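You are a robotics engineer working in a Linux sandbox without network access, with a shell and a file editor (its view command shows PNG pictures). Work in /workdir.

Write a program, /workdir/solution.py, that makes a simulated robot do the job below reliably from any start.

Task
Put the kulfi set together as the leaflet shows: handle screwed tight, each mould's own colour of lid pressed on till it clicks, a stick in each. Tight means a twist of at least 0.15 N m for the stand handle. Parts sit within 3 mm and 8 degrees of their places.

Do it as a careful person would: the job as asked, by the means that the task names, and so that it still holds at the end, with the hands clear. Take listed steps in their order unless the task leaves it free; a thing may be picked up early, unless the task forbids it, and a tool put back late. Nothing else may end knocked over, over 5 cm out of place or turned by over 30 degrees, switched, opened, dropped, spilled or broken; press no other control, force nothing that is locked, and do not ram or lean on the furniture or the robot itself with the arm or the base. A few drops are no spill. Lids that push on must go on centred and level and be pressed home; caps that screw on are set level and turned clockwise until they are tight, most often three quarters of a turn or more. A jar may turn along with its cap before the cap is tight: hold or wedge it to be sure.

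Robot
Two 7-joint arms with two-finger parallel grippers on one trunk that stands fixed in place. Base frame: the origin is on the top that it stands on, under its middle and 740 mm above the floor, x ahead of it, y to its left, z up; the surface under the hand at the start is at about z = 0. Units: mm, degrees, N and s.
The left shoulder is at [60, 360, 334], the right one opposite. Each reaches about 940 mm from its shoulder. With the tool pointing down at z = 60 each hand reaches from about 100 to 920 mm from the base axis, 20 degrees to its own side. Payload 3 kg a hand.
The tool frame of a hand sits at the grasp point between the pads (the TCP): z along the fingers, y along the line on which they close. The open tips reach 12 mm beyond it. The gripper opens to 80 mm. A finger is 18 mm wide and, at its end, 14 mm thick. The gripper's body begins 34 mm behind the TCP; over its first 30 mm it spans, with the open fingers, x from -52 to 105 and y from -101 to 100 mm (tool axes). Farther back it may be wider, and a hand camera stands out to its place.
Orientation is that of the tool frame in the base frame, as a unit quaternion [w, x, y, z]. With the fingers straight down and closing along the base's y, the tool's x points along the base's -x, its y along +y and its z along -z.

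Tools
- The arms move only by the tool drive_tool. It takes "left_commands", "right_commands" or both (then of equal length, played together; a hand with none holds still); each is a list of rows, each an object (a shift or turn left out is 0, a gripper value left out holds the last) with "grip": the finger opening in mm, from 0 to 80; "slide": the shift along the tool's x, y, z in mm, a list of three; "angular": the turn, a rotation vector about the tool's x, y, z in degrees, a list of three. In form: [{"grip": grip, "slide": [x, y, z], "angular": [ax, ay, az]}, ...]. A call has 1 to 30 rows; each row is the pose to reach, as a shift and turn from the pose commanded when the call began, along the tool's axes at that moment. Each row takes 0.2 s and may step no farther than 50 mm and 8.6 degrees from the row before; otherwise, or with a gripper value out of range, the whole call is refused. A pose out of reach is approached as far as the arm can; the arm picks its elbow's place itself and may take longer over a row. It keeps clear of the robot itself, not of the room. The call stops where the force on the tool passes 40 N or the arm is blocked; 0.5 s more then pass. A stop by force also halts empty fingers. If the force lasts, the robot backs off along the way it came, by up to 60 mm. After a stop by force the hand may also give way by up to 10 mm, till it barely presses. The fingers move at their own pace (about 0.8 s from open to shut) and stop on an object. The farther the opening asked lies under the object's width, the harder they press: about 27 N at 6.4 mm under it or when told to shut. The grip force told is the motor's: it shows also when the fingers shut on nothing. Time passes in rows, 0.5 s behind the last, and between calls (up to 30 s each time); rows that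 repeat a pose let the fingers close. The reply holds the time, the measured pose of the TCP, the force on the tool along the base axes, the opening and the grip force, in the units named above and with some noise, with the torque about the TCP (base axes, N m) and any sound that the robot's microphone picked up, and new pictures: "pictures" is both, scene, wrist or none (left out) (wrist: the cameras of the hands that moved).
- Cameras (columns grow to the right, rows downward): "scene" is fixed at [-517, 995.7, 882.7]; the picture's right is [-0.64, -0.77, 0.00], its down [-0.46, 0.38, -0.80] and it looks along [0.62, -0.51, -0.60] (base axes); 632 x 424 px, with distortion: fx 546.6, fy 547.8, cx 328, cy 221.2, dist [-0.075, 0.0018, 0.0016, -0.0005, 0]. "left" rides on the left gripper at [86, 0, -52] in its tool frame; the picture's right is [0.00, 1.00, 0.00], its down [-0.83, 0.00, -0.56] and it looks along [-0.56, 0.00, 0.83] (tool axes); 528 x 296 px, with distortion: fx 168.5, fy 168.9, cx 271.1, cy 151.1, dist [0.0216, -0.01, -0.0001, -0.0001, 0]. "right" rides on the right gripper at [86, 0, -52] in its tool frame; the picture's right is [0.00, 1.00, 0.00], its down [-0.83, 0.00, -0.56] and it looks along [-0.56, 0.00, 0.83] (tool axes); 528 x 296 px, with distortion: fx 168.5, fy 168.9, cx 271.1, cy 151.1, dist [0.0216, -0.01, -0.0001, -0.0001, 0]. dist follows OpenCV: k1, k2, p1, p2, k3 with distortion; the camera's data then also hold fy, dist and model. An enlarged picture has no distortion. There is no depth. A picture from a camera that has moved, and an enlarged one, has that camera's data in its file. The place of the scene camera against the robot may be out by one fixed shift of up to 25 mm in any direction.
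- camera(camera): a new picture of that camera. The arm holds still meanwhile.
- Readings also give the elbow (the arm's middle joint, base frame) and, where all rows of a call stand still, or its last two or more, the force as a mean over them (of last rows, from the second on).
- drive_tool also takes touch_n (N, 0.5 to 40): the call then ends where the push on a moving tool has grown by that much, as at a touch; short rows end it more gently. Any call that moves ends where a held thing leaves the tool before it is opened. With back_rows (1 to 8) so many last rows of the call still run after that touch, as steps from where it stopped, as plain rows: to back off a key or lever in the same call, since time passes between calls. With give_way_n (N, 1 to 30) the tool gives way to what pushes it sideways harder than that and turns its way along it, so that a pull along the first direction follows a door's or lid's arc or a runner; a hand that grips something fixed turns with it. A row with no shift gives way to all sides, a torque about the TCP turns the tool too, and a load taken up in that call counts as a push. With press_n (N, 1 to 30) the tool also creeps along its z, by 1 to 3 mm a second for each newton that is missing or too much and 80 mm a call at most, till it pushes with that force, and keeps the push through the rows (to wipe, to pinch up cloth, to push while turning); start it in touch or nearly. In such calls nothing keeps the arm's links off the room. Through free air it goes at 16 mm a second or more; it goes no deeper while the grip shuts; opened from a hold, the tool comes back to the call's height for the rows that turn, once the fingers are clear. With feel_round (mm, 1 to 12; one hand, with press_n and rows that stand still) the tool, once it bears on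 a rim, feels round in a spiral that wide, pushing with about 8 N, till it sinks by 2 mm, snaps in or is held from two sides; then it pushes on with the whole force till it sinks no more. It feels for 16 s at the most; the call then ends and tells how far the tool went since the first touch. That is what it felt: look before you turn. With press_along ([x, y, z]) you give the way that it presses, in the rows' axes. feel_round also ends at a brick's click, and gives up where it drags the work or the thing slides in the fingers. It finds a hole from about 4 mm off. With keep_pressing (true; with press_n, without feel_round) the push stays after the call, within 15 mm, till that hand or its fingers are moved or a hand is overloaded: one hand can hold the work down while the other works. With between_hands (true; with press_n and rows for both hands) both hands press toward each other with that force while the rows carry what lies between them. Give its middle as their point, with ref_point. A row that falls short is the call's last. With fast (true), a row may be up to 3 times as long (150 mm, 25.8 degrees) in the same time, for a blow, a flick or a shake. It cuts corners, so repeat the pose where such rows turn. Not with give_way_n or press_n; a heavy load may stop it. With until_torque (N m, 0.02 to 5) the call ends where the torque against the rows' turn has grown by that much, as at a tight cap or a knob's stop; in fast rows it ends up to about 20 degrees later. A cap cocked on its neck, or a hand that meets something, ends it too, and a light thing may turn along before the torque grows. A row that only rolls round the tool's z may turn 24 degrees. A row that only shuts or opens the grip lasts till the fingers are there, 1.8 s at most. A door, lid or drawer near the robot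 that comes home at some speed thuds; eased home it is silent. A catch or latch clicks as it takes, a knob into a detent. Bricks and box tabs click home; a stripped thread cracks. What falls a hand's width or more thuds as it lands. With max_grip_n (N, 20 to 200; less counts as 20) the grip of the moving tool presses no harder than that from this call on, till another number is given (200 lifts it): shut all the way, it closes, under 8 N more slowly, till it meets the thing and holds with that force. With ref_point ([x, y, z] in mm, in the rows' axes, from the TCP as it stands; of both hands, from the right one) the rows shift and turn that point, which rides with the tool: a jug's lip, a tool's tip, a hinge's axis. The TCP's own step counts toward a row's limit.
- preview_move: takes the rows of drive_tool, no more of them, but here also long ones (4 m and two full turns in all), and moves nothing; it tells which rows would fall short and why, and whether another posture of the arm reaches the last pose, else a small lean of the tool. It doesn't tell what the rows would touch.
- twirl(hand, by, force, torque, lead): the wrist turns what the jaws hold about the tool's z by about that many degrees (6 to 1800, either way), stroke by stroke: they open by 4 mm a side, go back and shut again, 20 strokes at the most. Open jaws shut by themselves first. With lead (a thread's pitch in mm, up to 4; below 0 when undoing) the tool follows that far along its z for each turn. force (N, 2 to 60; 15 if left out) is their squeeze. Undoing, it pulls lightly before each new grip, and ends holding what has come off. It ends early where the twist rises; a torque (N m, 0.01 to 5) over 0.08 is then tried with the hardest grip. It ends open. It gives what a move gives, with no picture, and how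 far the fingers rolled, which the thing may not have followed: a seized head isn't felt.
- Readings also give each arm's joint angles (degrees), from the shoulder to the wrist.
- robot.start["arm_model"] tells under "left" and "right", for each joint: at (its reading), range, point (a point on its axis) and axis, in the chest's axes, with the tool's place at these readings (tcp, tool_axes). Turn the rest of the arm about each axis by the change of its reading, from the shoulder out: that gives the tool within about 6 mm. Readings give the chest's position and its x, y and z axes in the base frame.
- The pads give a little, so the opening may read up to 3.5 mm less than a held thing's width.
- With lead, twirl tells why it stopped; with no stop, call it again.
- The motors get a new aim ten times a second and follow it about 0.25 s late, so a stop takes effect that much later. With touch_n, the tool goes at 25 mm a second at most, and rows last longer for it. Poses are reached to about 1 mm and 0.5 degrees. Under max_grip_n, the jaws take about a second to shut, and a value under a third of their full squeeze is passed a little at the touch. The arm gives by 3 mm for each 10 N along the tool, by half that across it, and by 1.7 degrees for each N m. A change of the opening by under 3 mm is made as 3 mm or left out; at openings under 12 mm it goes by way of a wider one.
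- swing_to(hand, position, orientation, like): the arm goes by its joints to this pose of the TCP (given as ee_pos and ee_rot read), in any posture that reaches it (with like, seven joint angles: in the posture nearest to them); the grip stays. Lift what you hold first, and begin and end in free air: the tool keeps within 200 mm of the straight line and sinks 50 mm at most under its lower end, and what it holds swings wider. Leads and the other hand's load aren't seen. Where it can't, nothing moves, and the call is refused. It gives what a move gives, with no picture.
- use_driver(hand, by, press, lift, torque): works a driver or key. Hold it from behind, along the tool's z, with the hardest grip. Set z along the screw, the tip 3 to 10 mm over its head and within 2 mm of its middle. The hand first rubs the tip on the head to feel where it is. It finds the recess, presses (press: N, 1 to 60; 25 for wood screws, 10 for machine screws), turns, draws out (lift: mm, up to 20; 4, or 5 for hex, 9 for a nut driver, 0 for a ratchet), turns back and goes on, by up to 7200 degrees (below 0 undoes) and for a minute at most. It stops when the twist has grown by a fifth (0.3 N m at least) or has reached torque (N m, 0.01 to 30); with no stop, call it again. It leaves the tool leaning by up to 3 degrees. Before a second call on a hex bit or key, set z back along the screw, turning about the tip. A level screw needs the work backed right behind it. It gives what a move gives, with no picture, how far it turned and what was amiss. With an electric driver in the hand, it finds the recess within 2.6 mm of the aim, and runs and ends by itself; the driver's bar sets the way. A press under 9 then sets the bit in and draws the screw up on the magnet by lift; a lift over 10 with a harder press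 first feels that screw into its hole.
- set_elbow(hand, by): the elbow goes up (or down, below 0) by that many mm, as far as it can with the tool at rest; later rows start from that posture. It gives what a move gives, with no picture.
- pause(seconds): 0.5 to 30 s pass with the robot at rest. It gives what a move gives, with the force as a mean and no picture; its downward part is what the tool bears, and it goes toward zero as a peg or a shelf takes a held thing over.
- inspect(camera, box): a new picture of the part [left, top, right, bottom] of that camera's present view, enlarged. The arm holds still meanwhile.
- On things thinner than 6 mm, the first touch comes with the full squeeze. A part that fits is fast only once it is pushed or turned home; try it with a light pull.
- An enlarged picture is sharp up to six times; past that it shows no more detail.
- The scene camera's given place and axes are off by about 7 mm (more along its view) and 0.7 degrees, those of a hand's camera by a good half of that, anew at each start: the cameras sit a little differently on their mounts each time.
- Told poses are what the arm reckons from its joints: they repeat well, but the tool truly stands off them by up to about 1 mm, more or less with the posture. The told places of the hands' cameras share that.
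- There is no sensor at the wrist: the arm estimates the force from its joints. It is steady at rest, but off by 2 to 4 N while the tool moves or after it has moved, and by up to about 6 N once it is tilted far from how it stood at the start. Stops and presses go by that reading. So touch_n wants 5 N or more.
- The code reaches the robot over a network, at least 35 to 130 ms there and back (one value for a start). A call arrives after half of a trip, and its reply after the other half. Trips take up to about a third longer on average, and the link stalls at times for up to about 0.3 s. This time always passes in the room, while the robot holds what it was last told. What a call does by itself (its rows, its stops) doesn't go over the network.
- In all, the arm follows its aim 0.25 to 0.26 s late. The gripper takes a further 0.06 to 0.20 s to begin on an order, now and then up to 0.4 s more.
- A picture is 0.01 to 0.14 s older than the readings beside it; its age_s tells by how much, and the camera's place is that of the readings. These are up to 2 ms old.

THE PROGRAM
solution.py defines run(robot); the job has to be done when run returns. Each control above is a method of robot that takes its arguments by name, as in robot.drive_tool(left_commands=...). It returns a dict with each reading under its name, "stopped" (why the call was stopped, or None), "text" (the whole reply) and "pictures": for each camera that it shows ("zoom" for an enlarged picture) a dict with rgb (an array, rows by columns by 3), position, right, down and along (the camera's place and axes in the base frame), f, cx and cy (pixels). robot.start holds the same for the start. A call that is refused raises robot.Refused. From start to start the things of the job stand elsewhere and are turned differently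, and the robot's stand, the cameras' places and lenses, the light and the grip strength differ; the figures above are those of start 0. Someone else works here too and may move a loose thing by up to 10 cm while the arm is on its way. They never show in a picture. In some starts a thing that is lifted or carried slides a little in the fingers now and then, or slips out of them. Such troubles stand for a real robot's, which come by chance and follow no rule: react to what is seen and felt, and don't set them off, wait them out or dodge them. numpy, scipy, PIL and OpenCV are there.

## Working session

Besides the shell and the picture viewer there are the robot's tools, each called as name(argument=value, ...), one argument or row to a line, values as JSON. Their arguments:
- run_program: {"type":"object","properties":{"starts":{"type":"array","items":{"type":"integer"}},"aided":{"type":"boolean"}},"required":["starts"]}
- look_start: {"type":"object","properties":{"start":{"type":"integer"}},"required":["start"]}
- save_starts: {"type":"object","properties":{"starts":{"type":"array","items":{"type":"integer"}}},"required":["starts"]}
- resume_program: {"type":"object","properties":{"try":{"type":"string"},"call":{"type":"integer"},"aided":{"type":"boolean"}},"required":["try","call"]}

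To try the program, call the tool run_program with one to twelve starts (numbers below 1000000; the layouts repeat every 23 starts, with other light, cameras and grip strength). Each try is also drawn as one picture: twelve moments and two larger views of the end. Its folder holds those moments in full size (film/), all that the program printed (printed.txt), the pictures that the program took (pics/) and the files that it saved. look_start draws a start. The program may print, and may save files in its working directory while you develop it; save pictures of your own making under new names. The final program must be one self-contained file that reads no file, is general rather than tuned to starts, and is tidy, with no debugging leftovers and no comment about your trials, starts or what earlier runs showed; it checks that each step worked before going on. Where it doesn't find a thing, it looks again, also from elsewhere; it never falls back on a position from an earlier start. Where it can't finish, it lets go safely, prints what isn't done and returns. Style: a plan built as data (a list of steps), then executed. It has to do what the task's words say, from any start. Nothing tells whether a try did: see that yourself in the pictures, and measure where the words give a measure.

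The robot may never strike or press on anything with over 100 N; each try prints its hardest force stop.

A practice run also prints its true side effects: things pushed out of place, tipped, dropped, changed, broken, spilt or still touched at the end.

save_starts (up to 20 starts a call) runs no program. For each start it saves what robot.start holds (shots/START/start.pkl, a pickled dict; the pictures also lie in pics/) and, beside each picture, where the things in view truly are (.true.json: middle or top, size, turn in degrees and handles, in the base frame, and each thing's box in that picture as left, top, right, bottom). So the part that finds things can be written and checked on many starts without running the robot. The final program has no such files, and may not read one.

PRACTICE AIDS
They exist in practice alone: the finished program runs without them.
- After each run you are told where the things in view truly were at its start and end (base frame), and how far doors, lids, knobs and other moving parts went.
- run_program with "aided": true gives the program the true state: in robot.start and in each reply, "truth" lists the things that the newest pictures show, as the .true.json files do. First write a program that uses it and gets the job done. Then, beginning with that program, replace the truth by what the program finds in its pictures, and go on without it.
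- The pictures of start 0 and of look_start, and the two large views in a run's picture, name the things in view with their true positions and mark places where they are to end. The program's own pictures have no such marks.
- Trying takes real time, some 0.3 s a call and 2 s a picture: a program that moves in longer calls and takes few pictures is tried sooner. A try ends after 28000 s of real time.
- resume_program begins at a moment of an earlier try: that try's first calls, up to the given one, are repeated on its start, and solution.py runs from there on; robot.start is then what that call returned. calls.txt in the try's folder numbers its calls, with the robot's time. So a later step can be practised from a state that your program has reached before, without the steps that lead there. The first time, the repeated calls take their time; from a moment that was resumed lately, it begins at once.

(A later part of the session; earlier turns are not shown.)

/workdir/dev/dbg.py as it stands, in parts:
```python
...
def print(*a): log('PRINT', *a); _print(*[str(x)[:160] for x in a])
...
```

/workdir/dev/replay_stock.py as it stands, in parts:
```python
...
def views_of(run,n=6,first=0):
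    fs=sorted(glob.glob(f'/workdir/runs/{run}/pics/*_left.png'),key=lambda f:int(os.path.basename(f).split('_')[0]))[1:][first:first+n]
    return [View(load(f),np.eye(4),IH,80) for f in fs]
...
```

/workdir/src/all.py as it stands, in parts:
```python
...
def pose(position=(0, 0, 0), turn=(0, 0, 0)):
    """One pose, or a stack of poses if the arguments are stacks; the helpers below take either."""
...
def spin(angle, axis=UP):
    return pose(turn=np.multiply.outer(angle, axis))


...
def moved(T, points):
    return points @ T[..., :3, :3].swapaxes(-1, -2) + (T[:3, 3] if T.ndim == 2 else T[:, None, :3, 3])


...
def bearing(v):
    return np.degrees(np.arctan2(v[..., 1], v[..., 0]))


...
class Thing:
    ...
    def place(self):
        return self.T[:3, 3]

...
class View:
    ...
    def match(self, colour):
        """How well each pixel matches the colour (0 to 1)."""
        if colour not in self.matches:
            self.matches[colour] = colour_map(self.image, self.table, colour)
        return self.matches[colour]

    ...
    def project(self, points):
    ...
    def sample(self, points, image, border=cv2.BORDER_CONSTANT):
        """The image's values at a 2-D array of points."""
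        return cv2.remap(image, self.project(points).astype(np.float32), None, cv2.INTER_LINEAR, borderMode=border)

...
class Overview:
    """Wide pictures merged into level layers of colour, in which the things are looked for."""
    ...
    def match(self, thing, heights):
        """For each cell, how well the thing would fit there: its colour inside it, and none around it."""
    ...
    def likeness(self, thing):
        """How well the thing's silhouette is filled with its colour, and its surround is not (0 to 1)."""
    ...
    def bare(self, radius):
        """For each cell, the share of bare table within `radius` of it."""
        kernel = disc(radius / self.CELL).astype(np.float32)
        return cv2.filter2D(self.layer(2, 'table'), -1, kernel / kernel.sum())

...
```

View /workdir/v/a.png

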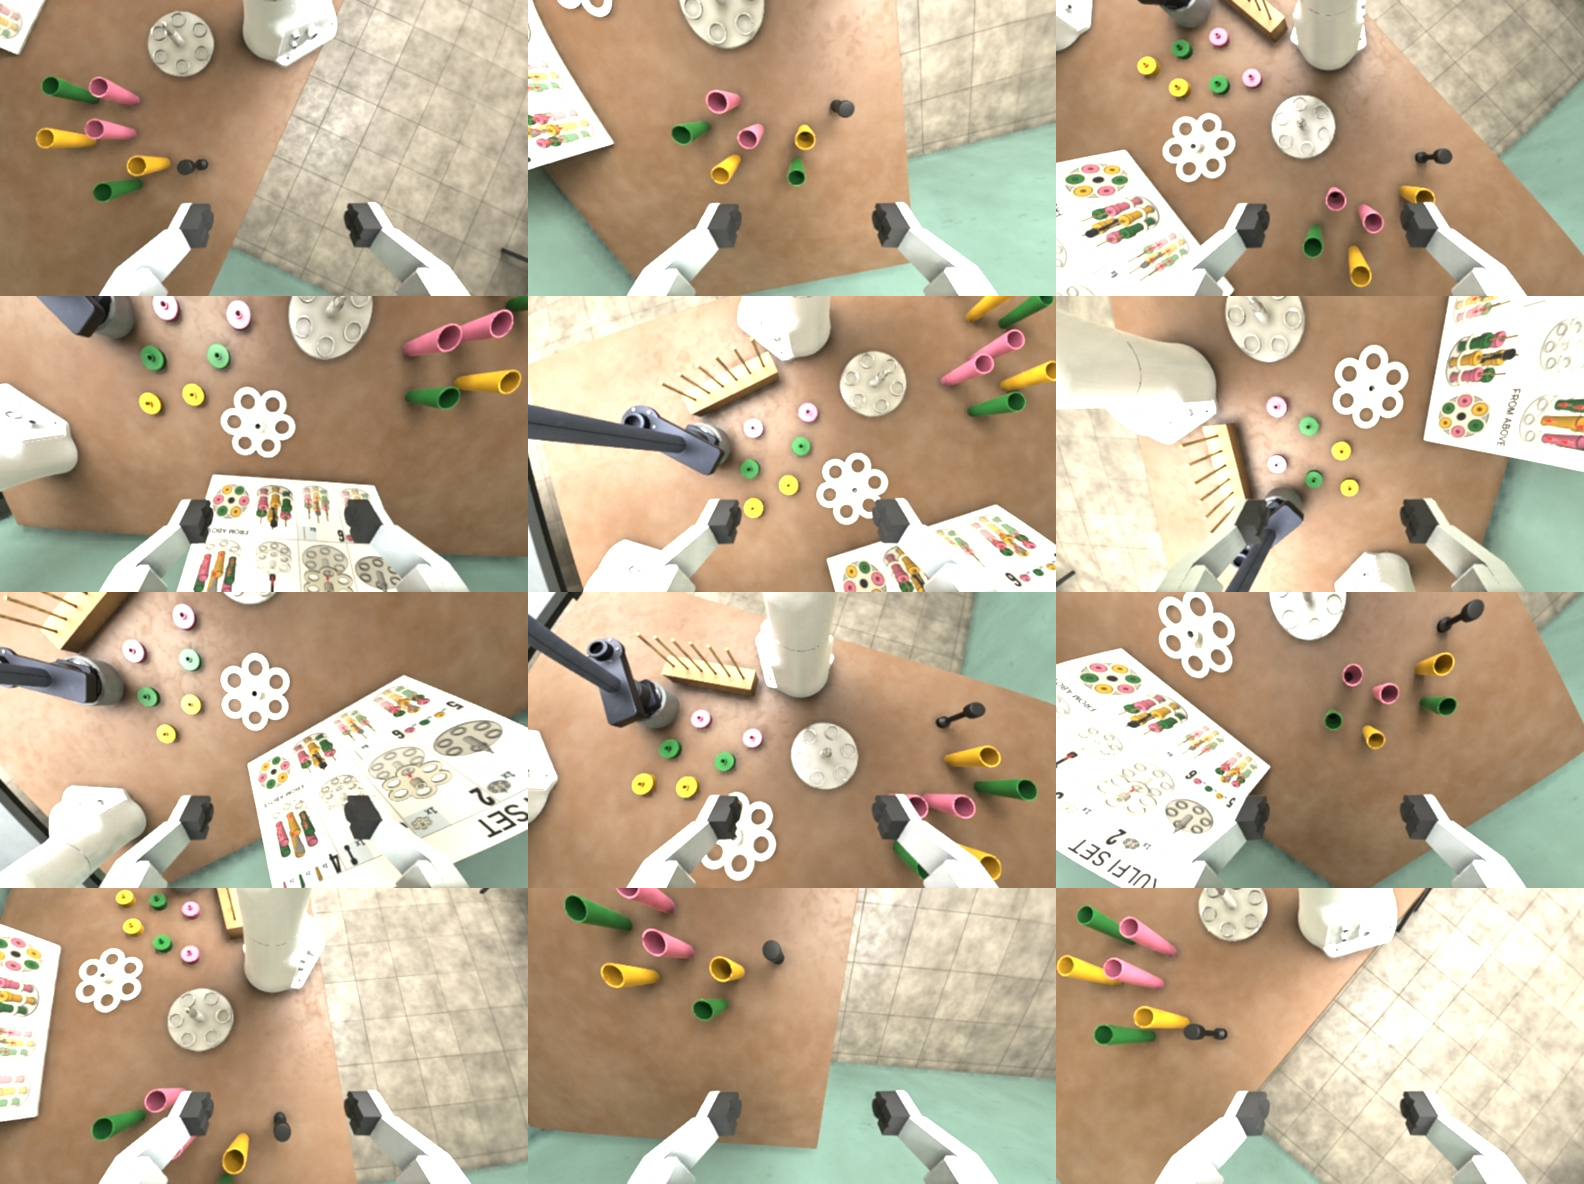

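```bash
cd /workdir; cat src/a_geometry.py
```

```text
"""Put the kulfi set together as its leaflet shows.

The left arm does the work and its camera does the looking; the right arm is lifted out of the way.
Things are found by colour in wide pictures, then measured by fitting their edges in enlarged ones.
Lengths are in mm, angles in degrees, forces in N; a pose is a 4 x 4 matrix in the base frame.
"""
import contextlib
import functools
import itertools
from collections import Counter, namedtuple

import cv2
import numpy as np
from numpy.linalg import inv, norm
from scipy.ndimage import gaussian_filter1d
from scipy.optimize import least_squares
from scipy.spatial import ConvexHull
from scipy.spatial.transform import Rotation


class Trouble(Exception):
    """A step did not work out; the robot looks round and tries again."""


class NoWay(Trouble):
    """The arm cannot get to where it is wanted, and has not moved."""


# ---------------------------------------------------------------------------------------- poses

AHEAD, LEFT, UP = np.eye(3)


def pose(position=(0, 0, 0), turn=(0, 0, 0)):
    """One pose, or a stack of poses if the arguments are stacks; the helpers below take either."""
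    position, turn = np.broadcast_arrays(position, turn)
    T = np.zeros(position.shape[:-1] + (4, 4))
    T[..., :3, :3] = Rotation.from_rotvec(turn.astype(float), degrees=True).as_matrix()
    T[..., :3, 3], T[..., 3, 3] = position, 1
    return T


def spin(angle, axis=UP):
    return pose(turn=np.multiply.outer(angle, axis))


def raised(T, height):
    return pose(np.multiply.outer(height, UP)) @ T


def moved(T, points):
    return points @ T[..., :3, :3].swapaxes(-1, -2) + (T[:3, 3] if T.ndim == 2 else T[:, None, :3, 3])


def unit(v):
    return v / (norm(v, axis=-1, keepdims=True) + 1e-9)


def direction(angle):
    a = np.radians(angle)
    return np.stack([np.cos(a), np.sin(a), 0 * a], -1)


def bearing(v):
    return np.degrees(np.arctan2(v[..., 1], v[..., 0]))


def wrapped(angle, middle=0.0, period=360.0):
    return (angle - middle + period / 2) % period + middle - period / 2


def lean(T):
    """The angle between the pose's z axis and the vertical."""
    return np.degrees(np.arccos(np.clip(T[2, 2], -1, 1)))


def upright(T):
    """The pose at the same place and heading, with its z axis straight up."""
    return pose(T[:3, 3], (0, 0, bearing(T[:3, 0])))


def ramp(x, low, high):
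    return np.clip((x - low) / (high - low), 0, 1)


def disc(radius):
    return cv2.getStructuringElement(cv2.MORPH_ELLIPSE, (2 * int(radius) + 1,) * 2)


# --------------------------------------------------------------------------------------- shapes

def ring(radius, z, centre=(0, 0, 0), start=0, span=360):
    """Points on a level arc, and the arc's direction at each."""
    count = int(np.clip(radius * span / 130, 20, 72))
    angles = start + span * (np.arange(count) + 0.5) / count
    return np.add(centre, (0, 0, z)) + radius * direction(angles), direction(angles + 90)


class Shape:
    """A solid in its own frame: `distance` is below zero inside, `bounds` are two opposite corners."""

    def outward(self, points):
        return unit(np.stack([self.distance(points + e) - self.distance(points - e) for e in 0.01 * np.eye(3)], -1))

    def surface(self, spacing, margin=0.0):
        """Points about `spacing` apart and `margin` outside the solid, in no order."""
        xs, ys, zs = (np.arange(low - margin - 0.47 * spacing, high + margin + spacing, spacing)
                      for low, high in self.bounds.T)
        cuts = (np.stack(np.meshgrid(xs, y, zs), -1).reshape(-1, 3) for y in ys)
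        points = np.concatenate([cut[abs(self.distance(cut) - margin - spacing / 3) < 0.57 * spacing] for cut in cuts])
        for _ in range(3):
            points = points - (self.distance(points) - margin)[:, None] * self.outward(points)
        return np.random.default_rng(0).permutation(points)

    def skin(self):
        return self.surface(3)


class Prism(Shape):
    """A convex outline in the x-z plane, drawn out from y0 to y1."""

    def __init__(self, outline, y0, y1):
        self.corners = np.array([(x, y, z) for x, z in outline for y in (y0, y1)], float)
        self.planes = np.unique(ConvexHull(self.corners).equations.round(6), axis=0)
        self.bounds = np.array([self.corners.min(0), self.corners.max(0)])

    def distance(self, points):
        return (points @ self.planes[:, :3].T + self.planes[:, 3]).max(-1)


def box(x0, x1, y0, y1, z0, z1):
    return Prism([(x0, z0), (x1, z0), (x1, z1), (x0, z1)], y0, y1)


class Lathe(Shape):
    """A round solid from its (radius, z) profile, with the rings and walls that show as edges."""

    def __init__(self, profile, rings=(), walls=()):
        self.radii, self.heights = np.array(profile, float).T
        self.section = np.array([(0, profile[0][1]), *profile, (0, profile[-1][1])], float)
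        self.radius, self.height = self.radii.max(), self.heights[-1]
        self.bounds = np.array([(-self.radius, -self.radius, 0), (self.radius, self.radius, self.height)])
        self.rings, self.walls = list(rings), [(profile[k], profile[k + 1]) for k in walls]

    def distance(self, points):
        r, z = np.hypot(points[..., 0], points[..., 1]), points[..., 2]
        gap = np.inf
        for (r0, z0), (dr, dz) in zip(self.section, np.diff(self.section, axis=0)):
            t = np.clip(((r - r0) * dr + (z - z0) * dz) / (dr * dr + dz * dz), 0, 1)
            gap = np.minimum(gap, np.hypot(r - r0 - t * dr, z - z0 - t * dz))
        return np.where(r < np.interp(z, self.heights, self.radii, left=0, right=0), -gap, gap)

    def stances(self):
        """How it can rest over the origin: upright, on its side with its top towards x, and upside down."""
        slope = np.degrees(np.arctan2(self.radius - self.radii[0], self.heights[self.radii.argmax()]))
        return [pose(), pose((-self.height / 2, 0, self.radii[0]), (0, 90 - slope, 0)),
                pose(self.height * UP, (0, 180, 0))]

    def edges(self, eye):
        """Edge points and edge directions for a camera at `eye`."""
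        lines = list(self.rings)
        for (r0, z0), (r1, z1) in self.walls:
            grazing = (r0 + (r1 - r0) / (z1 - z0) * (eye[2] - z0)) / np.hypot(eye[0], eye[1])
            if abs(grazing) < 0.9:
                t = np.linspace(0.08, 0.92, int(np.clip((z1 - z0) / 4, 3, 20)))[:, None]
                for side in (-1, 1):
                    out = direction(bearing(eye) + side * np.degrees(np.arccos(grazing)))
                    a, b = r0 * out + (0, 0, z0), r1 * out + (0, 0, z1)
                    lines.append((a + t * (b - a), unit(b - a) + 0 * t))
        return [np.concatenate(column) for column in zip(*lines)]


SEATS = [56 * direction(60.0 * k) for k in range(6)]


class Holder(Lathe):
    """A hub on a plate of six rings."""

    def __init__(self):
        rings = [ring(14, 22)]
        for k, seat in enumerate(SEATS):
            rings += [ring(17.15, 4, seat), ring(30.1, 4, seat, 60 * k - 85, 170)]
        super().__init__([(14, 0), (14, 22)], rings)
        self.radius = 86.1
        self.bounds[:, :2] = [[-self.radius], [self.radius]]

    def distance(self, points):
        x, y, z = np.moveaxis(points, -1, 0)
        to_seat = np.min([np.hypot(x - seat[0], y - seat[1]) for seat in SEATS], 0)
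        in_plan = np.maximum(np.minimum(to_seat - 30.1, np.hypot(x, y) - 45), 17.15 - to_seat)
        return np.minimum(np.maximum(in_plan, abs(z - 2) - 2), super().distance(points))


BLOCK_HOLES = [pose((34 * (k - 2.5), 0, 5)) for k in range(6)]


class Block(Prism):
    """The bar that the sticks stand in."""

    def __init__(self):
        super().__init__([(-107, 0), (107, 0), (107, 38), (-107, 38)], -25, 25)

    def edges(self, eye):
        lines = [ring(3.8, 33, hole[:3, 3]) for hole in BLOCK_HOLES]
        corners = np.array([(-107, -25, 38), (107, -25, 38), (107, 25, 38), (-107, 25, 38)])
        for a, b in zip(corners, np.roll(corners, 1, 0)):
            t = np.linspace(0.03, 0.97, 30)[:, None]
            lines.append((a + t * (b - a), unit(b - a) + 0 * t))
        return [np.concatenate(column) for column in zip(*lines)]


SHAPES = {
    'base': Lathe([(77.8, 0), (77.8, 4.7), (10.5, 4.7), (10.5, 44), (7.5, 44), (7.5, 60), (3, 65), (3, 74)],
                  [ring(77.8, 4.7, start=a, span=120) for a in (0, 120, 240)]
                  + [ring(15, 10.5, seat) for seat in SEATS]),
    'holder': Holder(),
    'handle': Lathe([(13.5, 0), (13.5, 11), (6.1, 17), (6.1, 67), (15, 72.5), (15, 86), (13.3, 88)],
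                    [ring(13.5, 0.1), ring(13.5, 11), ring(15, 72.5), ring(14.6, 87)], [0, 2, 4]),
    'mould': Lathe([(13.4, 0), (19, 85)], [ring(13.4, 0), ring(19, 85), ring(17.2, 85)], [0]),
    'lid': Lathe([(21.9, 0), (21.9, 13), (6.8, 13), (6.8, 19.2)],
                 [ring(21.9, 0), ring(19.4, 0), ring(21.9, 13), ring(6.8, 19.2), ring(5.1, 19.2)], [0]),
    'stick': Lathe([(3, 0), (3, 125)], [ring(2.3, 0), ring(3, 0.9), ring(3, 124.1), ring(2.3, 125)], [0]),
    'block': Block(),
    'leaflet': Prism([(0, 0), (143, 280), (260, 280), (260, 0)], -220, 220),
    'leaflet foot': box(0, 40, -208, 208, 0, 10),
    'arm foot': Lathe([(95, 0), (95, 125), (70, 150), (70, 330)]),
    'arm heel': Prism([(-155, 0), (-155, 70), (-70, 130), (-30, 130), (-30, 0)], -85, 85),
    'pole': Lathe([(50, 0), (50, 42), (45, 58), (22, 60), (22, 84), (16, 104), (16, 700)]),
    'pole bar': box(-60, 71, -26, 26, 84, 104),
    'pole socket': box(-117, -50, -32, 32, 84, 122),
}


class Thing:
    def __init__(self, kind, T, colour=None):
        self.kind, self.T, self.colour, self.shape = kind, T, colour, SHAPES[kind]
        self.stray = False  # whether it has left the place where it was laid out

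    def __str__(self):
        return f'{self.colour} {self.kind}' if self.kind in ('mould', 'lid') else self.kind

    @property
    def place(self):
        return self.T[:3, 3]

    @property
    def middle(self):
        return moved(self.T, self.shape.bounds.mean(0))

    @property
    def top(self):
        return moved(self.T, self.shape.height * UP)

    @property
    def heading(self):
        """The bearing of its x axis or, if it lies on its side, of its top end."""
        return bearing(self.T[:3, 2 if 45 < lean(self.T) < 135 else 0])

    @property
    def stands(self):
        """Whether it is upright on the table or in the block."""
        return lean(self.T) < 6 and self.place[2] < 7

    @property
    def skin(self):
        return moved(self.T, self.shape.skin)

    def resembles(self, other):
        return (self.kind, self.colour) == (other.kind, other.colour) and norm(self.middle - other.middle) < 15

    def distance(self, points):
        return self.shape.distance(moved(inv(self.T), points))

    def edges(self, eye):
        points, tangents = self.shape.edges(moved(inv(self.T), eye))
        return moved(self.T, points), tangents @ self.T[:3, :3].T


SHOULDER, UPPER_ARM, FOREARM = np.array([60.0, 360.0, 334.0]), 327, 393
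FIXTURES = [Thing(kind, pose((60, y, 0))) for kind in ('arm foot', 'arm heel') for y in (360, -360)]
FIXTURES += [Thing(kind, pose()) for kind in ('pole', 'pole bar', 'pole socket')]
PALM = [Prism([(-17, -34), (17, -34), (22, -60), (30, -90), (30, -110), (-30, -110), (-30, -90), (-22, -60)],
              -101, 101),
        box(-52, -28, -15, 15, -82, -42), box(-50, 50, -50, 50, -265, -110)]
CAMERA = Prism([(70, -55), (88, -43), (107, -70), (88, -95), (30, -105), (30, -88)], -15, 15)
EYE = np.array([86.0, 0.0, -52.0])


@functools.lru_cache(None)
def fingers(gap):
    """The two fingers in the tool's frame."""
    return [box(-9, 9, side * gap / 2, side * (gap / 2 + thick), top, bottom)
            for side in (-1, 1) for thick, top, bottom in ((14.5, -9, 11.5), (20, -17, -9), (26, -34, -17))]


@functools.lru_cache(None)
def hand_skin(gap):
    """Points on the fingers and a little outside the rest of the hand, in the tool's frame."""
    body = [solid.surface(spacing, 3) for solid, spacing in zip(PALM + [CAMERA], (6, 6, 16, 6))]
    return np.concatenate([finger.surface(5) for finger in fingers(gap)] + body)


def distance_to(solids, points):
    return functools.reduce(np.minimum, (solid.distance(points) for solid in solids), np.inf)


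def overlaps(thing, others):
    return np.min(distance_to(others, thing.skin[:300])) < -5 or any(map(thing.resembles, others))


def rest_on_table(thing):
    """If the thing is seen very nearly in one of its stances on the table, take it to be exactly so."""
    for stance in thing.shape.stances:
        turned = Thing(thing.kind, spin(thing.heading - Thing(thing.kind, stance).heading) @ stance)
        shift = thing.middle - turned.middle
        if abs(lean(stance) - lean(thing.T)) < 230 / max(thing.shape.height, 30) and abs(shift[2]) < 2.5:
            thing.T = pose(shift * (1, 1, 0)) @ turned.T
```

```bash
cd /workdir; cat > /tmp/a.py <<'EOF'
import sys; sys.path.insert(0,'/workdir/dev')
from replay_stock import *
vs=views_of('045_start102',12); ov=Overview(vs)
a,b=np.array([38,221,0.]),np.array([-62,84,0.]); blk=Thing('block',pose((a+b)/2,(0,0,bearing(b-a))),'wood')
ims=[]
for k in (2,4,5,6,7):
    v=vs[k]; top=moved(blk.T,np.array([[(x,y,38) for x in (-85,-34,0,34,85)] for y in (-15,15,60,-60)],float))
    print(k,v.sample(top,v.image).round().astype(int).reshape(4,-1),sep='\n')
    c=v.project(blk.middle).astype(int); x0=np.clip(c[0]-80,0,528-160); y0=np.clip(c[1]-60,0,296-120)
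    crop=lambda im:cv2.resize(im[y0:y0+120,x0:x0+160],None,fx=2.4,fy=2.4,interpolation=cv2.INTER_CUBIC)
    g=lambda m:np.dstack([(m*255).astype(np.uint8)]*3)
    ims.append(np.vstack([crop(v.picture['rgb'][...,::-1]),crop(g(v.match('wood'))),crop(g(v.match('table'))),crop(g(v.match('pink')))]))
cv2.imwrite('/workdir/v/a.png',np.hstack(ims))
sc=ov.match(Thing('block',spin(blk.heading),'wood'),[37]); i,j=((blk.place[:2]-(-300,-450))/3).astype(int); print('score',sc[i-3:i+4,j-3:j+4].max(),'bare',ov.bare(150)[i,j],'like',ov.likeness(blk))
EOF
python3 /tmp/a.py
```

```text
2
[[255 255 225  78  72  54   0   0   0   0   0   0   0   0   0]
 [255 249 181 255 244 171  96  90  65   0   0   0   0   0   0]
 [183 153 130 182 153 130 167 140 119 146 125 110   0   0   0]
 [ 95  82  70   0   0   0   0   0   0   0   0   0   0   0   0]]
4
[[248 242 201 254 255 254 255 255 255 255 255 254 255 255 247]
 [255 255 200 254 254 206 255 255 213 255 254 209 255 255 224]
 [169 142 121 186 161 142 182 156 135 178 154 137 222 216 208]
 [247 213 172 254 244 208 231 215 171 254 245 207 221 204 157]]
5
[[231 215 170 255 255 251 255 255 244 252 250 227 255 255 252]
 [255 254 196 255 255 224 255 255 230 254 255 219 250 251 225]
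 [122 104  88 124 107  94 136 117 102 130 111  96  70  68  59]
 [253 219 188 208 175 128 255 253 217 255 255 219 255 244 204]]
6
[[  0   0   0   0   0   0 175 175 164 255 254 236 255 255 239]
 [  0   0   0 255 255 198 255 255 199 255 254 197 255 254 201]
 [ 65  49  33  65  48  30  67  49  31  60  44  27 224 209 199]
 [  0   0   0   0   0   0   0   0   0   0   0   0 178 144  96]]
7
[[253 252 220 245 237 195 206 183 130 208 187 131 255 255 223]
 [255 255 195 255 252 188 255 249 184 255 245 178 255 254 205]
 [171 146 127 175 149 130 176 148 127 153 130 112 208 203 195]
 [254 227 198 201 167 122 235 203 165 254 218 182 249 213 173]]
score 0.092798606 bare 0.41241938 like 0.048094187
```

View /workdir/v/a.png

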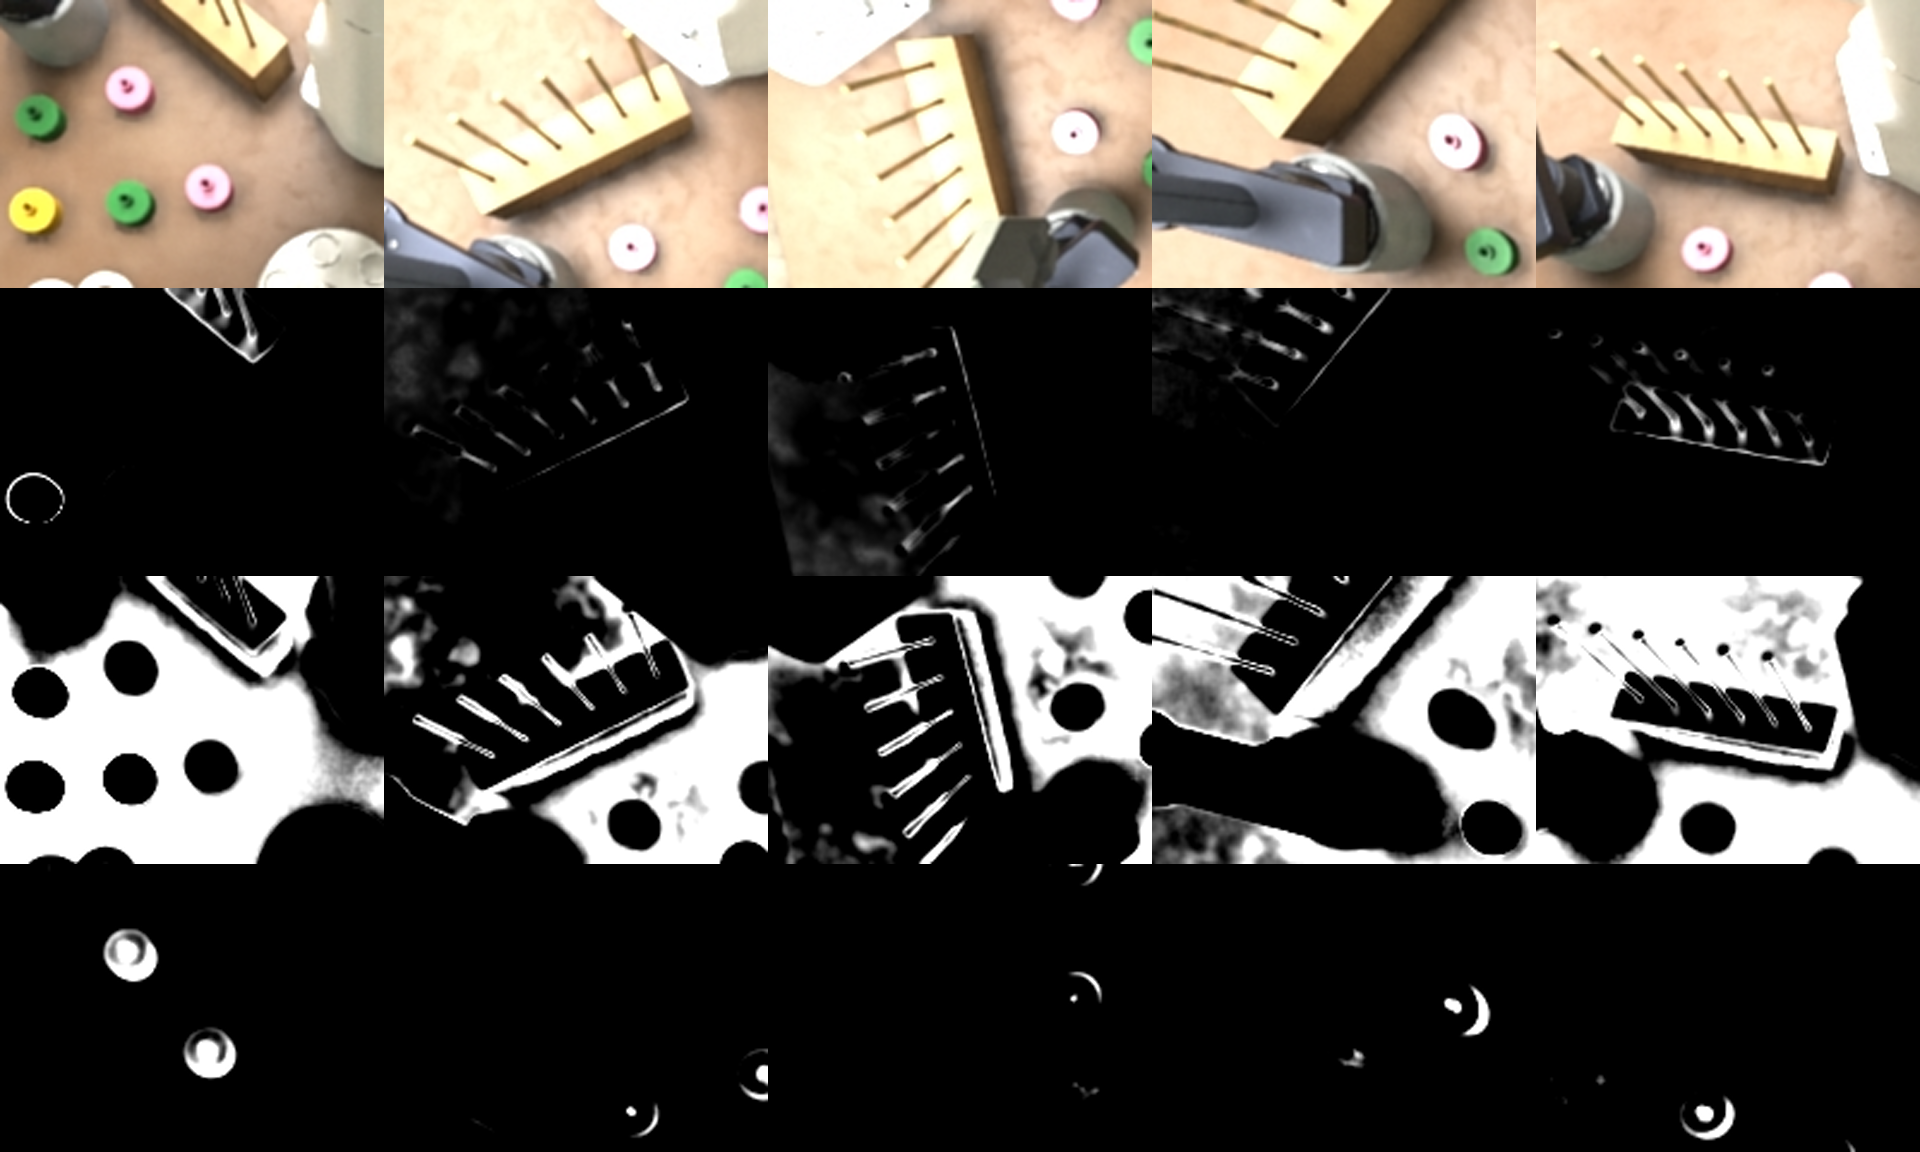

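```bash
cd /workdir; cat > /tmp/a.py <<'EOF'
import sys,glob,os,cv2,numpy as np
rows=[]
for d in sorted(glob.glob('runs/*_start*')):
    fs=sorted(glob.glob(d+'/pics/*_left.png'),key=lambda f:int(os.path.basename(f).split('_')[0]))[1:7]
    if len(fs)<6: continue
    ims=[cv2.imread(f)[...,::-1].astype(float) for f in fs]
    fing=[im[270:285,140:150].mean() for im in ims]
    rows.append((np.mean([(im[...,0]>250).mean() for im in ims]),d,np.round([np.median(im) for im in ims]),np.round([im.mean() for im in ims]),np.round(fing)))
for r in sorted(rows,key=lambda r:-r[0])[:22]+sorted(rows,key=lambda r:r[0])[:8]: print(round(r[0],3),*r[1:])
print(len(rows))
EOF
python3 /tmp/a.py; cat runs/045_start102/pics/008_left.json | head -40; nproc
```

```text
0.2 runs/045_start102 [158. 176. 160. 144. 183. 203.] [157. 173. 164. 153. 180. 193.] [255. 245. 231. 227. 242. 222.]
0.049 runs/024_start9 [123. 116. 114. 132. 139. 125.] [128. 131. 124. 138. 140. 126.] [193. 198. 216. 146. 162. 132.]
0.039 runs/016_start9 [112. 108. 119. 128. 141. 130.] [121. 123. 130. 133. 142. 131.] [192. 183. 214. 141. 163. 140.]
0.036 runs/035_start47 [106. 100. 100. 119. 131. 129.] [111. 117. 109. 123. 133. 129.] [125. 105. 104. 111. 106. 115.]
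0.03 runs/039_start100 [ 99.  96.  96. 119. 119. 116.] [103. 107. 107. 127. 122. 121.] [132. 114. 104. 110. 104. 113.]
0.012 runs/035_start45 [116. 110. 112. 137. 132. 132.] [118. 124. 119. 141. 134. 132.] [124. 102. 112. 114. 101. 112.]
0.01 runs/045_start96 [119. 101. 115. 124. 131. 115.] [123. 117. 124. 128. 132. 115.] [157. 138. 166. 132. 137. 125.]
0.01 runs/032_start33 [120. 107. 125. 106. 121. 145.] [119. 108. 131. 116. 126. 145.] [217. 168. 148. 132. 146. 127.]
0.009 runs/023_start22 [ 96.  91. 101. 121. 125. 109.] [100. 109. 111. 126. 126. 113.] [169. 169. 200. 167. 173. 141.]
0.008 runs/034_start43 [118. 102. 103. 121. 116. 122.] [120. 118. 110. 126. 118. 122.] [160. 143. 142. 128. 121. 119.]
0.006 runs/035_start75 [ 99.  98.  92. 124. 112. 112.] [102. 113. 100. 129. 113. 114.] [111. 100.  99. 115.  96. 102.]
0.006 runs/039_start71 [110. 109. 111.  98. 115. 131.] [113. 111. 116. 106. 121. 134.] [186. 137. 127. 113. 133. 113.]
0.006 runs/023_start17 [102.  87.  98. 109. 118. 118.] [105. 100. 109. 114. 118. 123.] [101.  79.  86.  83.  88. 104.]
0.005 runs/040_start999979 [ 98.  94. 101. 116. 115. 117.] [102. 104. 110. 122. 117. 122.] [107.  84.  89.  90.  81.  96.]
0.004 runs/015_start14 [ 90.  87.  95. 118. 122. 108.] [100. 106. 110. 121. 121. 113.] [191. 195. 215. 156. 166. 139.]
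0.004 runs/035_start50 [ 99.  99.  99. 103. 111.  98.] [102. 116. 107. 108. 113.  97.] [129. 124. 137. 111. 112. 106.]
0.004 runs/016_start10 [ 97.  95.  97.  92. 111. 114.] [ 99.  99. 107. 102. 120. 116.] [140.  95.  85.  87. 107.  82.]
0.004 runs/037_start57 [121. 101. 103.  91. 111. 111.] [124. 106. 110.  99. 116. 114.] [204. 147. 153. 140. 170. 115.]
0.004 runs/023_start15 [102.  95. 104. 125. 116. 107.] [106. 108. 114. 131. 117. 111.] [111.  85.  96.  99.  82.  86.]
0.004 runs/034_start39 [ 98.  95. 102. 124. 109. 108.] [100. 109. 110. 130. 111. 107.] [136. 120. 123. 123. 101. 115.]
0.004 runs/033_start31 [ 87.  92.  89. 106. 101. 105.] [ 91. 102.  99. 113. 104. 110.] [ 97.  92.  92. 106.  93.  98.]
0.004 runs/045_start92 [115.  98. 108. 130. 126. 112.] [118. 116. 115. 135. 127. 113.] [153. 130. 148. 155. 136. 128.]
0.0 runs/010_start19 [112. 100. 106.  99.  95. 102.] [115. 104. 113. 105. 101. 108.] [124. 112.  98. 106. 103.  85.]
0.0 runs/011_start19 [ 97.  88.  90.  84.  83. 100.] [103.  94.  95.  91.  89. 112.] [ 24.  18.  19.  80.  79. 173.]
0.0 runs/012_start19 [ 97. 101. 103.  96.  97.  96.] [102. 105. 108. 100. 100. 100.] [39. 40. 42. 38. 38. 37.]
0.0 runs/013_start19 [ 92.  98. 104. 101.  98. 100.] [ 95. 102. 108. 105. 103. 106.] [31. 34. 36. 35. 47. 48.]
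0.0 runs/014_start19 [ 79.  86.  88.  96. 100.  96.] [ 93. 101.  97. 107. 108.  98.] [185. 197.  98. 123. 118. 102.]
0.0 runs/016_start1 [ 88.  80.  83.  97. 101.  98.] [ 95.  95.  92. 102. 103. 100.] [74. 68. 76. 74. 79. 98.]
0.0 runs/016_start4 [ 82.  80.  87. 103.  98.  93.] [ 88.  94.  94. 107. 100.  93.] [107.  96.  96.  97.  86.  96.]
0.0 runs/016_start8 [ 84.  82.  83. 107. 102. 102.] [ 91.  95.  96. 111. 104. 107.] [ 96.  89.  95. 103.  93.  90.]
148
{"position": [163.1, 641.1, 412.9], "right": [-0.9397, 0.3419, 0.0031], "down": [0.3419, 0.9397, -0.012], "along": [-0.007, -0.0102, -0.9999], "f": 168.5, "cx": 271.1, "cy": 151.1, "fy": 168.9, "dist": [0.0216, -0.01, -0.0001, -0.0001, 0], "model": "radial", "age_s": 0.024}2
```

```bash
cd /workdir; cat src/c_arm.py; ls dev
```

```text
# -------------------------------------------------------------------------------------- the arm

def hand_pose(place, yaw, roll=0.0, tilt=0.0):
    """The fingers point down; with a tilt above zero, the camera's side of the hand is lifted."""
    return pose(place) @ spin(yaw) @ spin(roll, AHEAD) @ spin(180 + tilt, LEFT)


def polar(T):
    """Azimuth, radius and height about the shoulder; then yaw against the azimuth, roll and tilt."""
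    out, (x_up, y_up, z_up) = T[..., :3, 3] - SHOULDER, T[..., 2, :3].T
    yaw = wrapped(bearing(T[..., :3, 1]) - 90 - bearing(out), -45)
    roll, tilt = np.degrees([np.arctan2(y_up, np.hypot(x_up, z_up)), np.arctan2(x_up, -z_up)])
    return np.stack([bearing(out), norm(out[..., :2], axis=-1), T[..., 2, 3], yaw, roll, tilt], -1)


def from_polar(course):
    azimuth, radius, height, yaw, roll, tilt = np.transpose(course)
    place = SHOULDER * (1, 1, 0) + radius[..., None] * direction(azimuth)
    return raised(hand_pose(place, azimuth + yaw, roll, tilt), height)


def eased(steps):
    """Shares of a way that takes so many full steps, with a gentle start and stop."""
    count = int(np.ceil(steps)) + 2
    speeds = np.minimum(np.minimum(np.arange(count) + 1, count - np.arange(count)), 3)
    return np.cumsum(speeds) / speeds.sum()


def effort(poses, step=42.0):
    """The rows that it takes to get to each pose of a finely drawn path."""
    shifts = norm(np.diff(poses[:, :3, 3], axis=0), axis=1)
    turns = np.degrees(norm(np.diff(poses[:, :3, :3], axis=0), axis=(1, 2)) / np.sqrt(2))
    return np.r_[0, np.cumsum(np.maximum(shifts / step, turns / 7.5) + 1e-6)]


def paced(poses, step=42.0):
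    """The poses, one a row, that follow a finely drawn path."""
    rows = effort(poses, step)
    wanted = rows[-1] * eased(rows[-1])
    return list(from_polar(np.transpose([np.interp(wanted, rows, column) for column in polar(poses).T])))


def sweep(start, end, step=42.0):
    """Poses from start to end, in an arc about the shoulder."""
    return paced(from_polar(np.linspace(polar(start), polar(end), 30)), step)


def handy(T):
    """Whether the fingers point downward enough for the arm to work so."""
    roll, tilt = polar(T).T[4:]
    return (abs(roll) < 28) & (-55 < tilt) & (tilt < 68)


def behind_fingers(T, distance):
    return T[..., :3, 3] - distance * T[..., :3, 2]


def behind_pole(T):
    """Whether the hand's body has gone past the gap between the arm's foot and the pole."""
    return bearing(behind_fingers(T, 150) - SHOULDER) < bearing(-SHOULDER)


def shoulder_to_wrist(T):
    """Roughly where the wrist is, with the elbow up. It stands off the hand's axis."""
    axis, heel = T[..., :3, 2], behind_fingers(T, 207) - SHOULDER
    to_elbow = 300 * UP - heel
    return heel + 88 * unit(to_elbow - (to_elbow * axis).sum(-1, keepdims=True) * axis)


def wrist_bend(T):
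    """Roughly how far the hand is bent inward from the forearm. Below zero the wrist tends to flip over."""
    wrist = shoulder_to_wrist(T)
    span = norm(wrist, axis=-1, keepdims=True)
    corner = np.arccos(np.clip((span ** 2 + FOREARM ** 2 - UPPER_ARM ** 2) / (2 * span * FOREARM), -1, 1))
    slope = np.arcsin(wrist[..., 2:] / span) - corner - np.radians(12)
    inward = np.sin(slope) * direction(bearing(wrist)) - np.cos(slope) * UP
    return np.degrees(np.arcsin((inward * T[..., :3, 2]).sum(-1)))


def leeway(T):
    """Roughly how far the elbow and the wrist's roll are from their limits, and the hand from the other arm."""
    span = norm(shoulder_to_wrist(T), axis=-1)
    roll = wrapped(bearing(T[..., :3, 1]) - 90 - bearing(behind_fingers(T, 207) - SHOULDER), -45)
    apart = np.min([norm(behind_fingers(T, back) - SHOULDER * (1, -1, 1), axis=-1) for back in (60, 130, 207)], 0)
    return np.min([span - 218, 690 - span, 3 * (roll + 170), 3 * (80 - roll), (apart - 182) / 2], 0)


class Arm:
    """Drives one arm by absolute poses. `aim` is the pose commanded, `pose` the one measured."""

    def __init__(self, robot, side):
        self.robot, self.side, self.clicks = robot, side, 0
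        self.load = self.hold = self.width = None  # what it carries, its pose in the hand, its width there
        self.read(robot.start)
        self.aim, self.adrift = self.pose, True
        self.lens, self.mount, self.table = robot.start['pictures'][side], np.eye(4), None
        self.in_hand = inv(self.pose) @ View(self.lens, self.mount, np.eye(4), self.gap).told

    def read(self, reply):
        w, x, y, z = reply[f'{self.side}_ee_rot']
        self.pose = pose(reply[f'{self.side}_ee_pos'], Rotation.from_quat((x, y, z, w)).as_rotvec(degrees=True))
        self.gap, self.joints = reply[f'{self.side}_finger_gap'], reply[f'{self.side}_joint angles']
        self.twist, self.elbow = reply[f'{self.side}_wrist_torque'][2], reply[f'{self.side}_elbow'][2]
        self.clicks += 'snap' in reply.get('text', '')
        if self.load:
            self.load.T = self.pose @ self.hold
        return reply.get('stopped')

    def rows(self, path):
        rows, last = [], np.zeros(3)
        for T in path:
            step = inv(self.aim) @ T
            turn = Rotation.from_matrix(step[:3, :3]).as_rotvec(degrees=True)
            last = min(turn, turn - 360 * unit(turn), key=lambda option: norm(option - last))
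            rows.append({'slide': step[:3, 3].tolist(), 'angular': last.tolist()})
        return rows

    def can_follow(self, path):
        rows = self.rows(path)[::-(len(path) // 30 + 1)][::-1]
        return 'fall short' not in self.robot.preview_move(**{f'{self.side}_commands': rows})['text']

    def drive(self, path, **options):
        """Follow the poses, one a row. Returns why the arm stopped early, or None."""
        while len(path):
            rows = self.rows(path[:30])
            jumps = norm(np.diff([row['angular'] for row in rows], axis=0), axis=1) > 8.5
            rows = rows[:jumps.argmax() + 1] if jumps.any() else rows
            stopped = self.read(self.robot.drive_tool(**{f'{self.side}_commands': rows}, **options))
            self.aim, path = path[len(rows) - 1], path[len(rows):]
            if stopped or norm(self.aim[:3, 3] - self.pose[:3, 3]) > 12:
                self.aim, self.adrift = self.pose, True
                return stopped or 'fell short'
        return None

    def follow(self, path):
        stopped = self.drive(path)
        if stopped:
            raise Trouble(f'the arm stopped: {stopped}')

    def move(self, goal, step=42.0):
        self.follow(sweep(self.aim, goal, step))

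    def push_down(self, goal, heights, force):
        """Go straight down through the heights over the goal till the force is felt. Returns the height reached."""
        stopped = self.drive(raised(goal, heights), touch_n=force)
        height = self.pose[2, 3] - goal[2, 3]
        if stopped:
            self.aim = raised(goal, height)
        return height

    def descend(self, goal, entry, end):
        """Feel the way down to `end` mm over the goal; slowly at `entry`, where things meet, and near the end."""
        heights = [entry + 5]
        while heights[-1] > end:
            heights.append(max(end, heights[-1] - (4.5 if end + 18 < heights[-1] < entry - 6 else 1.5)))
        self.move(raised(goal, heights[0]), 20)
        return self.push_down(goal, heights, 7)

    def grip(self, gap, **options):
        """Returns why the fingers stopped early, or None."""
        stopped = self.read(self.robot.drive_tool(**{f'{self.side}_commands': [{'grip': gap}]}, **options))
        if stopped:
            self.aim, self.adrift = self.pose, True
        return stopped

    def holds(self, width):
        return -4.5 < self.gap - width < 2.5

    def swing(self, goal, joints):
        """Go by the joints, into the posture nearest to these angles."""
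        x, y, z, w = Rotation.from_matrix(goal[:3, :3]).as_quat().tolist()
        stopped = self.read(self.robot.swing_to(hand=self.side, position=goal[:3, 3].tolist(), orientation=[w, x, y, z],
                                                like=[float(angle) for angle in joints]))
        self.aim, self.adrift = self.pose if stopped else goal, bool(stopped)

    def settle(self):
        """Lift an elbow that has sagged, and undo what stops have left between the arm's own aim and ours."""
        if self.elbow < 570:
            self.read(self.robot.set_elbow(hand=self.side, by=150))
        if self.adrift or norm(self.aim[:3, 3] - self.pose[:3, 3]) > 1.5:
            self.swing(self.aim, self.joints)

    def view(self, picture):
        return View(picture, self.mount, self.in_hand, self.gap, self.table)

    def look(self):
        return self.view(self.robot.camera(camera=self.side)['pictures'][self.side])

    def look_at(self, things, margin=12):
        """An enlarged picture that holds the things."""
        wide = self.view(self.lens)
        wide.camera = self.pose @ self.in_hand @ self.mount
        pixels = wide.project(np.concatenate([thing.skin for thing in things]))
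        low = np.clip(pixels.min(0) - margin, 0, wide.size - 50)
        high = np.clip(pixels.max(0) + margin, low + 50, wide.size)
        reply = self.robot.inspect(camera=self.side, box=[int(edge) for edge in (*low, *high)])
        return self.view(reply['pictures']['zoom'])


# ------------------------------------------------------------------------------------- planning

# A pose that the hand can come down to, or to `rise` over it; `turn` tells which of a part's equal poses it serves.
Way = namedtuple('Way', 'cost T rise turn gap grip thing', defaults=[0, None, None, None, None])


def ranked(ways):
    return sorted(ways, key=lambda way: way.cost)


def varied(ways, failed):
    """The ways in their order, but for those much like an earlier one; those like a failed one come last."""
    def among(way, others):
        return any(norm((way.T - other.T) * (1, 1, 1, 0.01)) < 0.3 for other in others)

    taken, last = [], []
    for way in ways:
        if among(way, failed):
            last.append(way)
        elif not among(way, taken):
            taken.append(way)
            yield way
    yield from last


class Room:
    """A map of how high things stand, grown by several margins. It tells how low the hand may go."""
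    CELL, CORNER, SIZE = 1.5, np.array([-300, -500]), np.array([900, 1070])
    MARGINS, PRICES = (1.5, 4.5, 9, 18), np.array([9, 4, 1.5, 0])

    def __init__(self, things):
        points, heights = np.concatenate([thing.skin for thing in things]), np.full(self.SIZE, -99, np.float32)
        np.maximum.at(heights.ravel(), self.cells(points), points[:, 2].astype(np.float32))
        self.maps = [np.maximum(cv2.dilate(heights, disc(margin / self.CELL)) + margin, 1).ravel()
                     for margin in self.MARGINS]

    def cells(self, points):
        i, j = (np.clip((points[..., k] - self.CORNER[k]) / self.CELL, 0, self.SIZE[k] - 1).astype(int) for k in (0, 1))
        return i * self.SIZE[1] + j

    def floor(self, poses, skin):
        """For each margin and pose, how far the skin would have to be raised; below zero if it may be lowered."""
        points = moved(poses, skin)
        cells, heights = self.cells(points), points[..., 2].astype(np.float32)
        return np.array([(layer[cells] - heights).max(1) for layer in self.maps])

    def ways(self, frame, turns, hand, gap, slack, hover, sight):
        """Of the poses frame @ turns @ hand, those that can be had to within `slack`, the cheapest first.

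        The hand comes straight down from `hover` over them, where its camera should see the point `sight`.
        """
        poses = frame @ turns @ hand
        yaw, roll, tilt = polar(poses).T[3:]
        reach = np.minimum(leeway(poses), leeway(raised(poses, hover)))
        costs = np.maximum(0, 25 - reach) / 6 + abs(yaw + 10) / 80 + abs(roll) / 3 + abs(tilt) / 12
        costs += 4 * behind_pole(poses) + 8 * ramp(wrist_bend(poses), 10, -10)
        keep = (reach >= 0) & handy(poses)
        slack, poses, turns, costs = (slack + 0 * costs)[keep], poses[keep], turns[keep], costs[keep]
        rises = np.maximum(self.floor(poses, hand_skin(round(gap))), 0)
        prices = np.where(rises <= slack, self.PRICES[:, None] + 4 * rises / (slack + 1), np.inf)
        lines = sight + np.linspace(0.15, 1, 40)[:, None] * (moved(raised(poses, hover), EYE[None]) - sight)
        costs += prices.min(0) + 5 * (self.maps[1][self.cells(lines)] > lines[..., 2]).any(1)
        rises = rises[prices.argmin(0), np.arange(len(poses))]
        return ranked(Way(*way, gap) for way in zip(costs, poses, rises, turns) if way[0] < np.inf)

    def route(self, start, goal, gap, load=None, sag=0):
        """The cheapest of several ways up, across and down, or None.

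        A load (its skin in the tool's frame) is carried low, so that a slip does it no harm, with room to `sag`.
        The arm cuts corners, so the way stays level for a stretch before and after a thing, and is slow where tight.
        """
        a, b, t, laden = polar(start), polar(goal), np.linspace(0, 1, 60), load is not None
        per_mm, hump = np.array([np.degrees(2 / (a[1] + b[1])), 1]), np.sin(np.pi * t)
        aside = unit(((b - a)[:2] / per_mm + (0.01, 0))[::-1] * (-1, 1)) * per_mm
        bulges = (0, 50, -50, 110, -110, 180, -180) if laden else (0, 110, -110)
        least, best = np.inf, None
        for bulge, turned in itertools.product(bulges, (t, ramp(t, 0, 0.5), ramp(t, 0.5, 1))):
            course = a + (b - a) * np.c_[t, t, 0 * t, turned, turned, turned]
            course[:, :2] += bulge * np.outer(hump, aside)
            if course[:, 1].min() < min(141, a[1], b[1]) - 1:
                continue
            level = from_polar(course)
            travel = 42 * effort(level)
            floors = np.maximum(self.floor(level, hand_skin(round(gap))),
                                self.floor(level, load) + sag if laden else (b[2] - a[2]) * t)
            floors[:, [0, -1]] = np.maximum(floors[:, [0, -1]], (0, b[2] - a[2]))
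            drops = (1.0 if laden else 0.6) * np.maximum(0, abs(travel - travel[:, None]) - 30)
            clearances = zip((45, 15, 0), (14, 28, 42), floors[1:])
            for (price, step, floor), arch in itertools.product(clearances, (0, 70, 140)):
                across = raised(level, (floor - drops).max(1) + arch * hump)
                poses = np.array([start, *across, goal])
                heights = np.maximum(0, poses[1:, 2, 3] - min(a[2], b[2]))
                cost = price + np.diff(effort(poses)) @ (1 + laden * heights / 40)
                if cost < least and heights.max() < 380 and leeway(across[1:-1]).min() >= min(0, 1.2 * leeway(start)):
                    least, best, pace = cost, across, step
        if best is None:
            return None
        up, down = (sweep(*ends, 20 if laden else 42) if abs(ends[0][2, 3] - ends[1][2, 3]) > 0.5 else [ends[1]]
                    for ends in ((start, best[0]), (best[-1], goal)))
        return up + paced(best, pace) + down

    def routes(self, start, goal, *hand):
        """The direct route and, near the pole, one that passes high through the gap there; None for a blocked one."""
        yield self.route(start, goal, *hand)
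        if min(polar(start)[0], polar(goal)[0]) < -60:
            first, last = (from_polar((-137 if behind_pole(T) else -62, 210, 335, np.clip(polar(T)[3], -135, 45), 0, 0))
                           for T in (start, goal))
            there, back = self.route(start, first, *hand), self.route(last, goal, *hand)
            yield there and back and there + sweep(first, last, 28) + back


b1.py
build
dbg.py
e1.py
e10.py
e2.py
e3.py
e4.py
e5.py
e6.py
e7.py
e8.py
e9.py
ed.py
endmont.py
endmont2.py
f1.py
g1.py
g2.py
grid.py
h1.py
held.py
last
ld.py
leaf.py
leaf2.py
lg
lib0.py
lidset.py
lidtest.py
lidtest2.py
m1.py
m19.pkl
m2.py
m3.py
m4.py
mlid.py
mock.py
mockall
mont.py
picmont.py
plan.py
r471.py
r472.py
r473.py
ranges.py
refit.py
replay_stock.py
sc_drop.py
sc_edge.py
sc_other.py
sc_pole.py
sc_resume.py
sc_tumble.py
sf.py
show
show2
st.py
sv.py
t1.py
t2.py
tbend.py
tblock.py
tload.py
tload2.py
vis0.py
```

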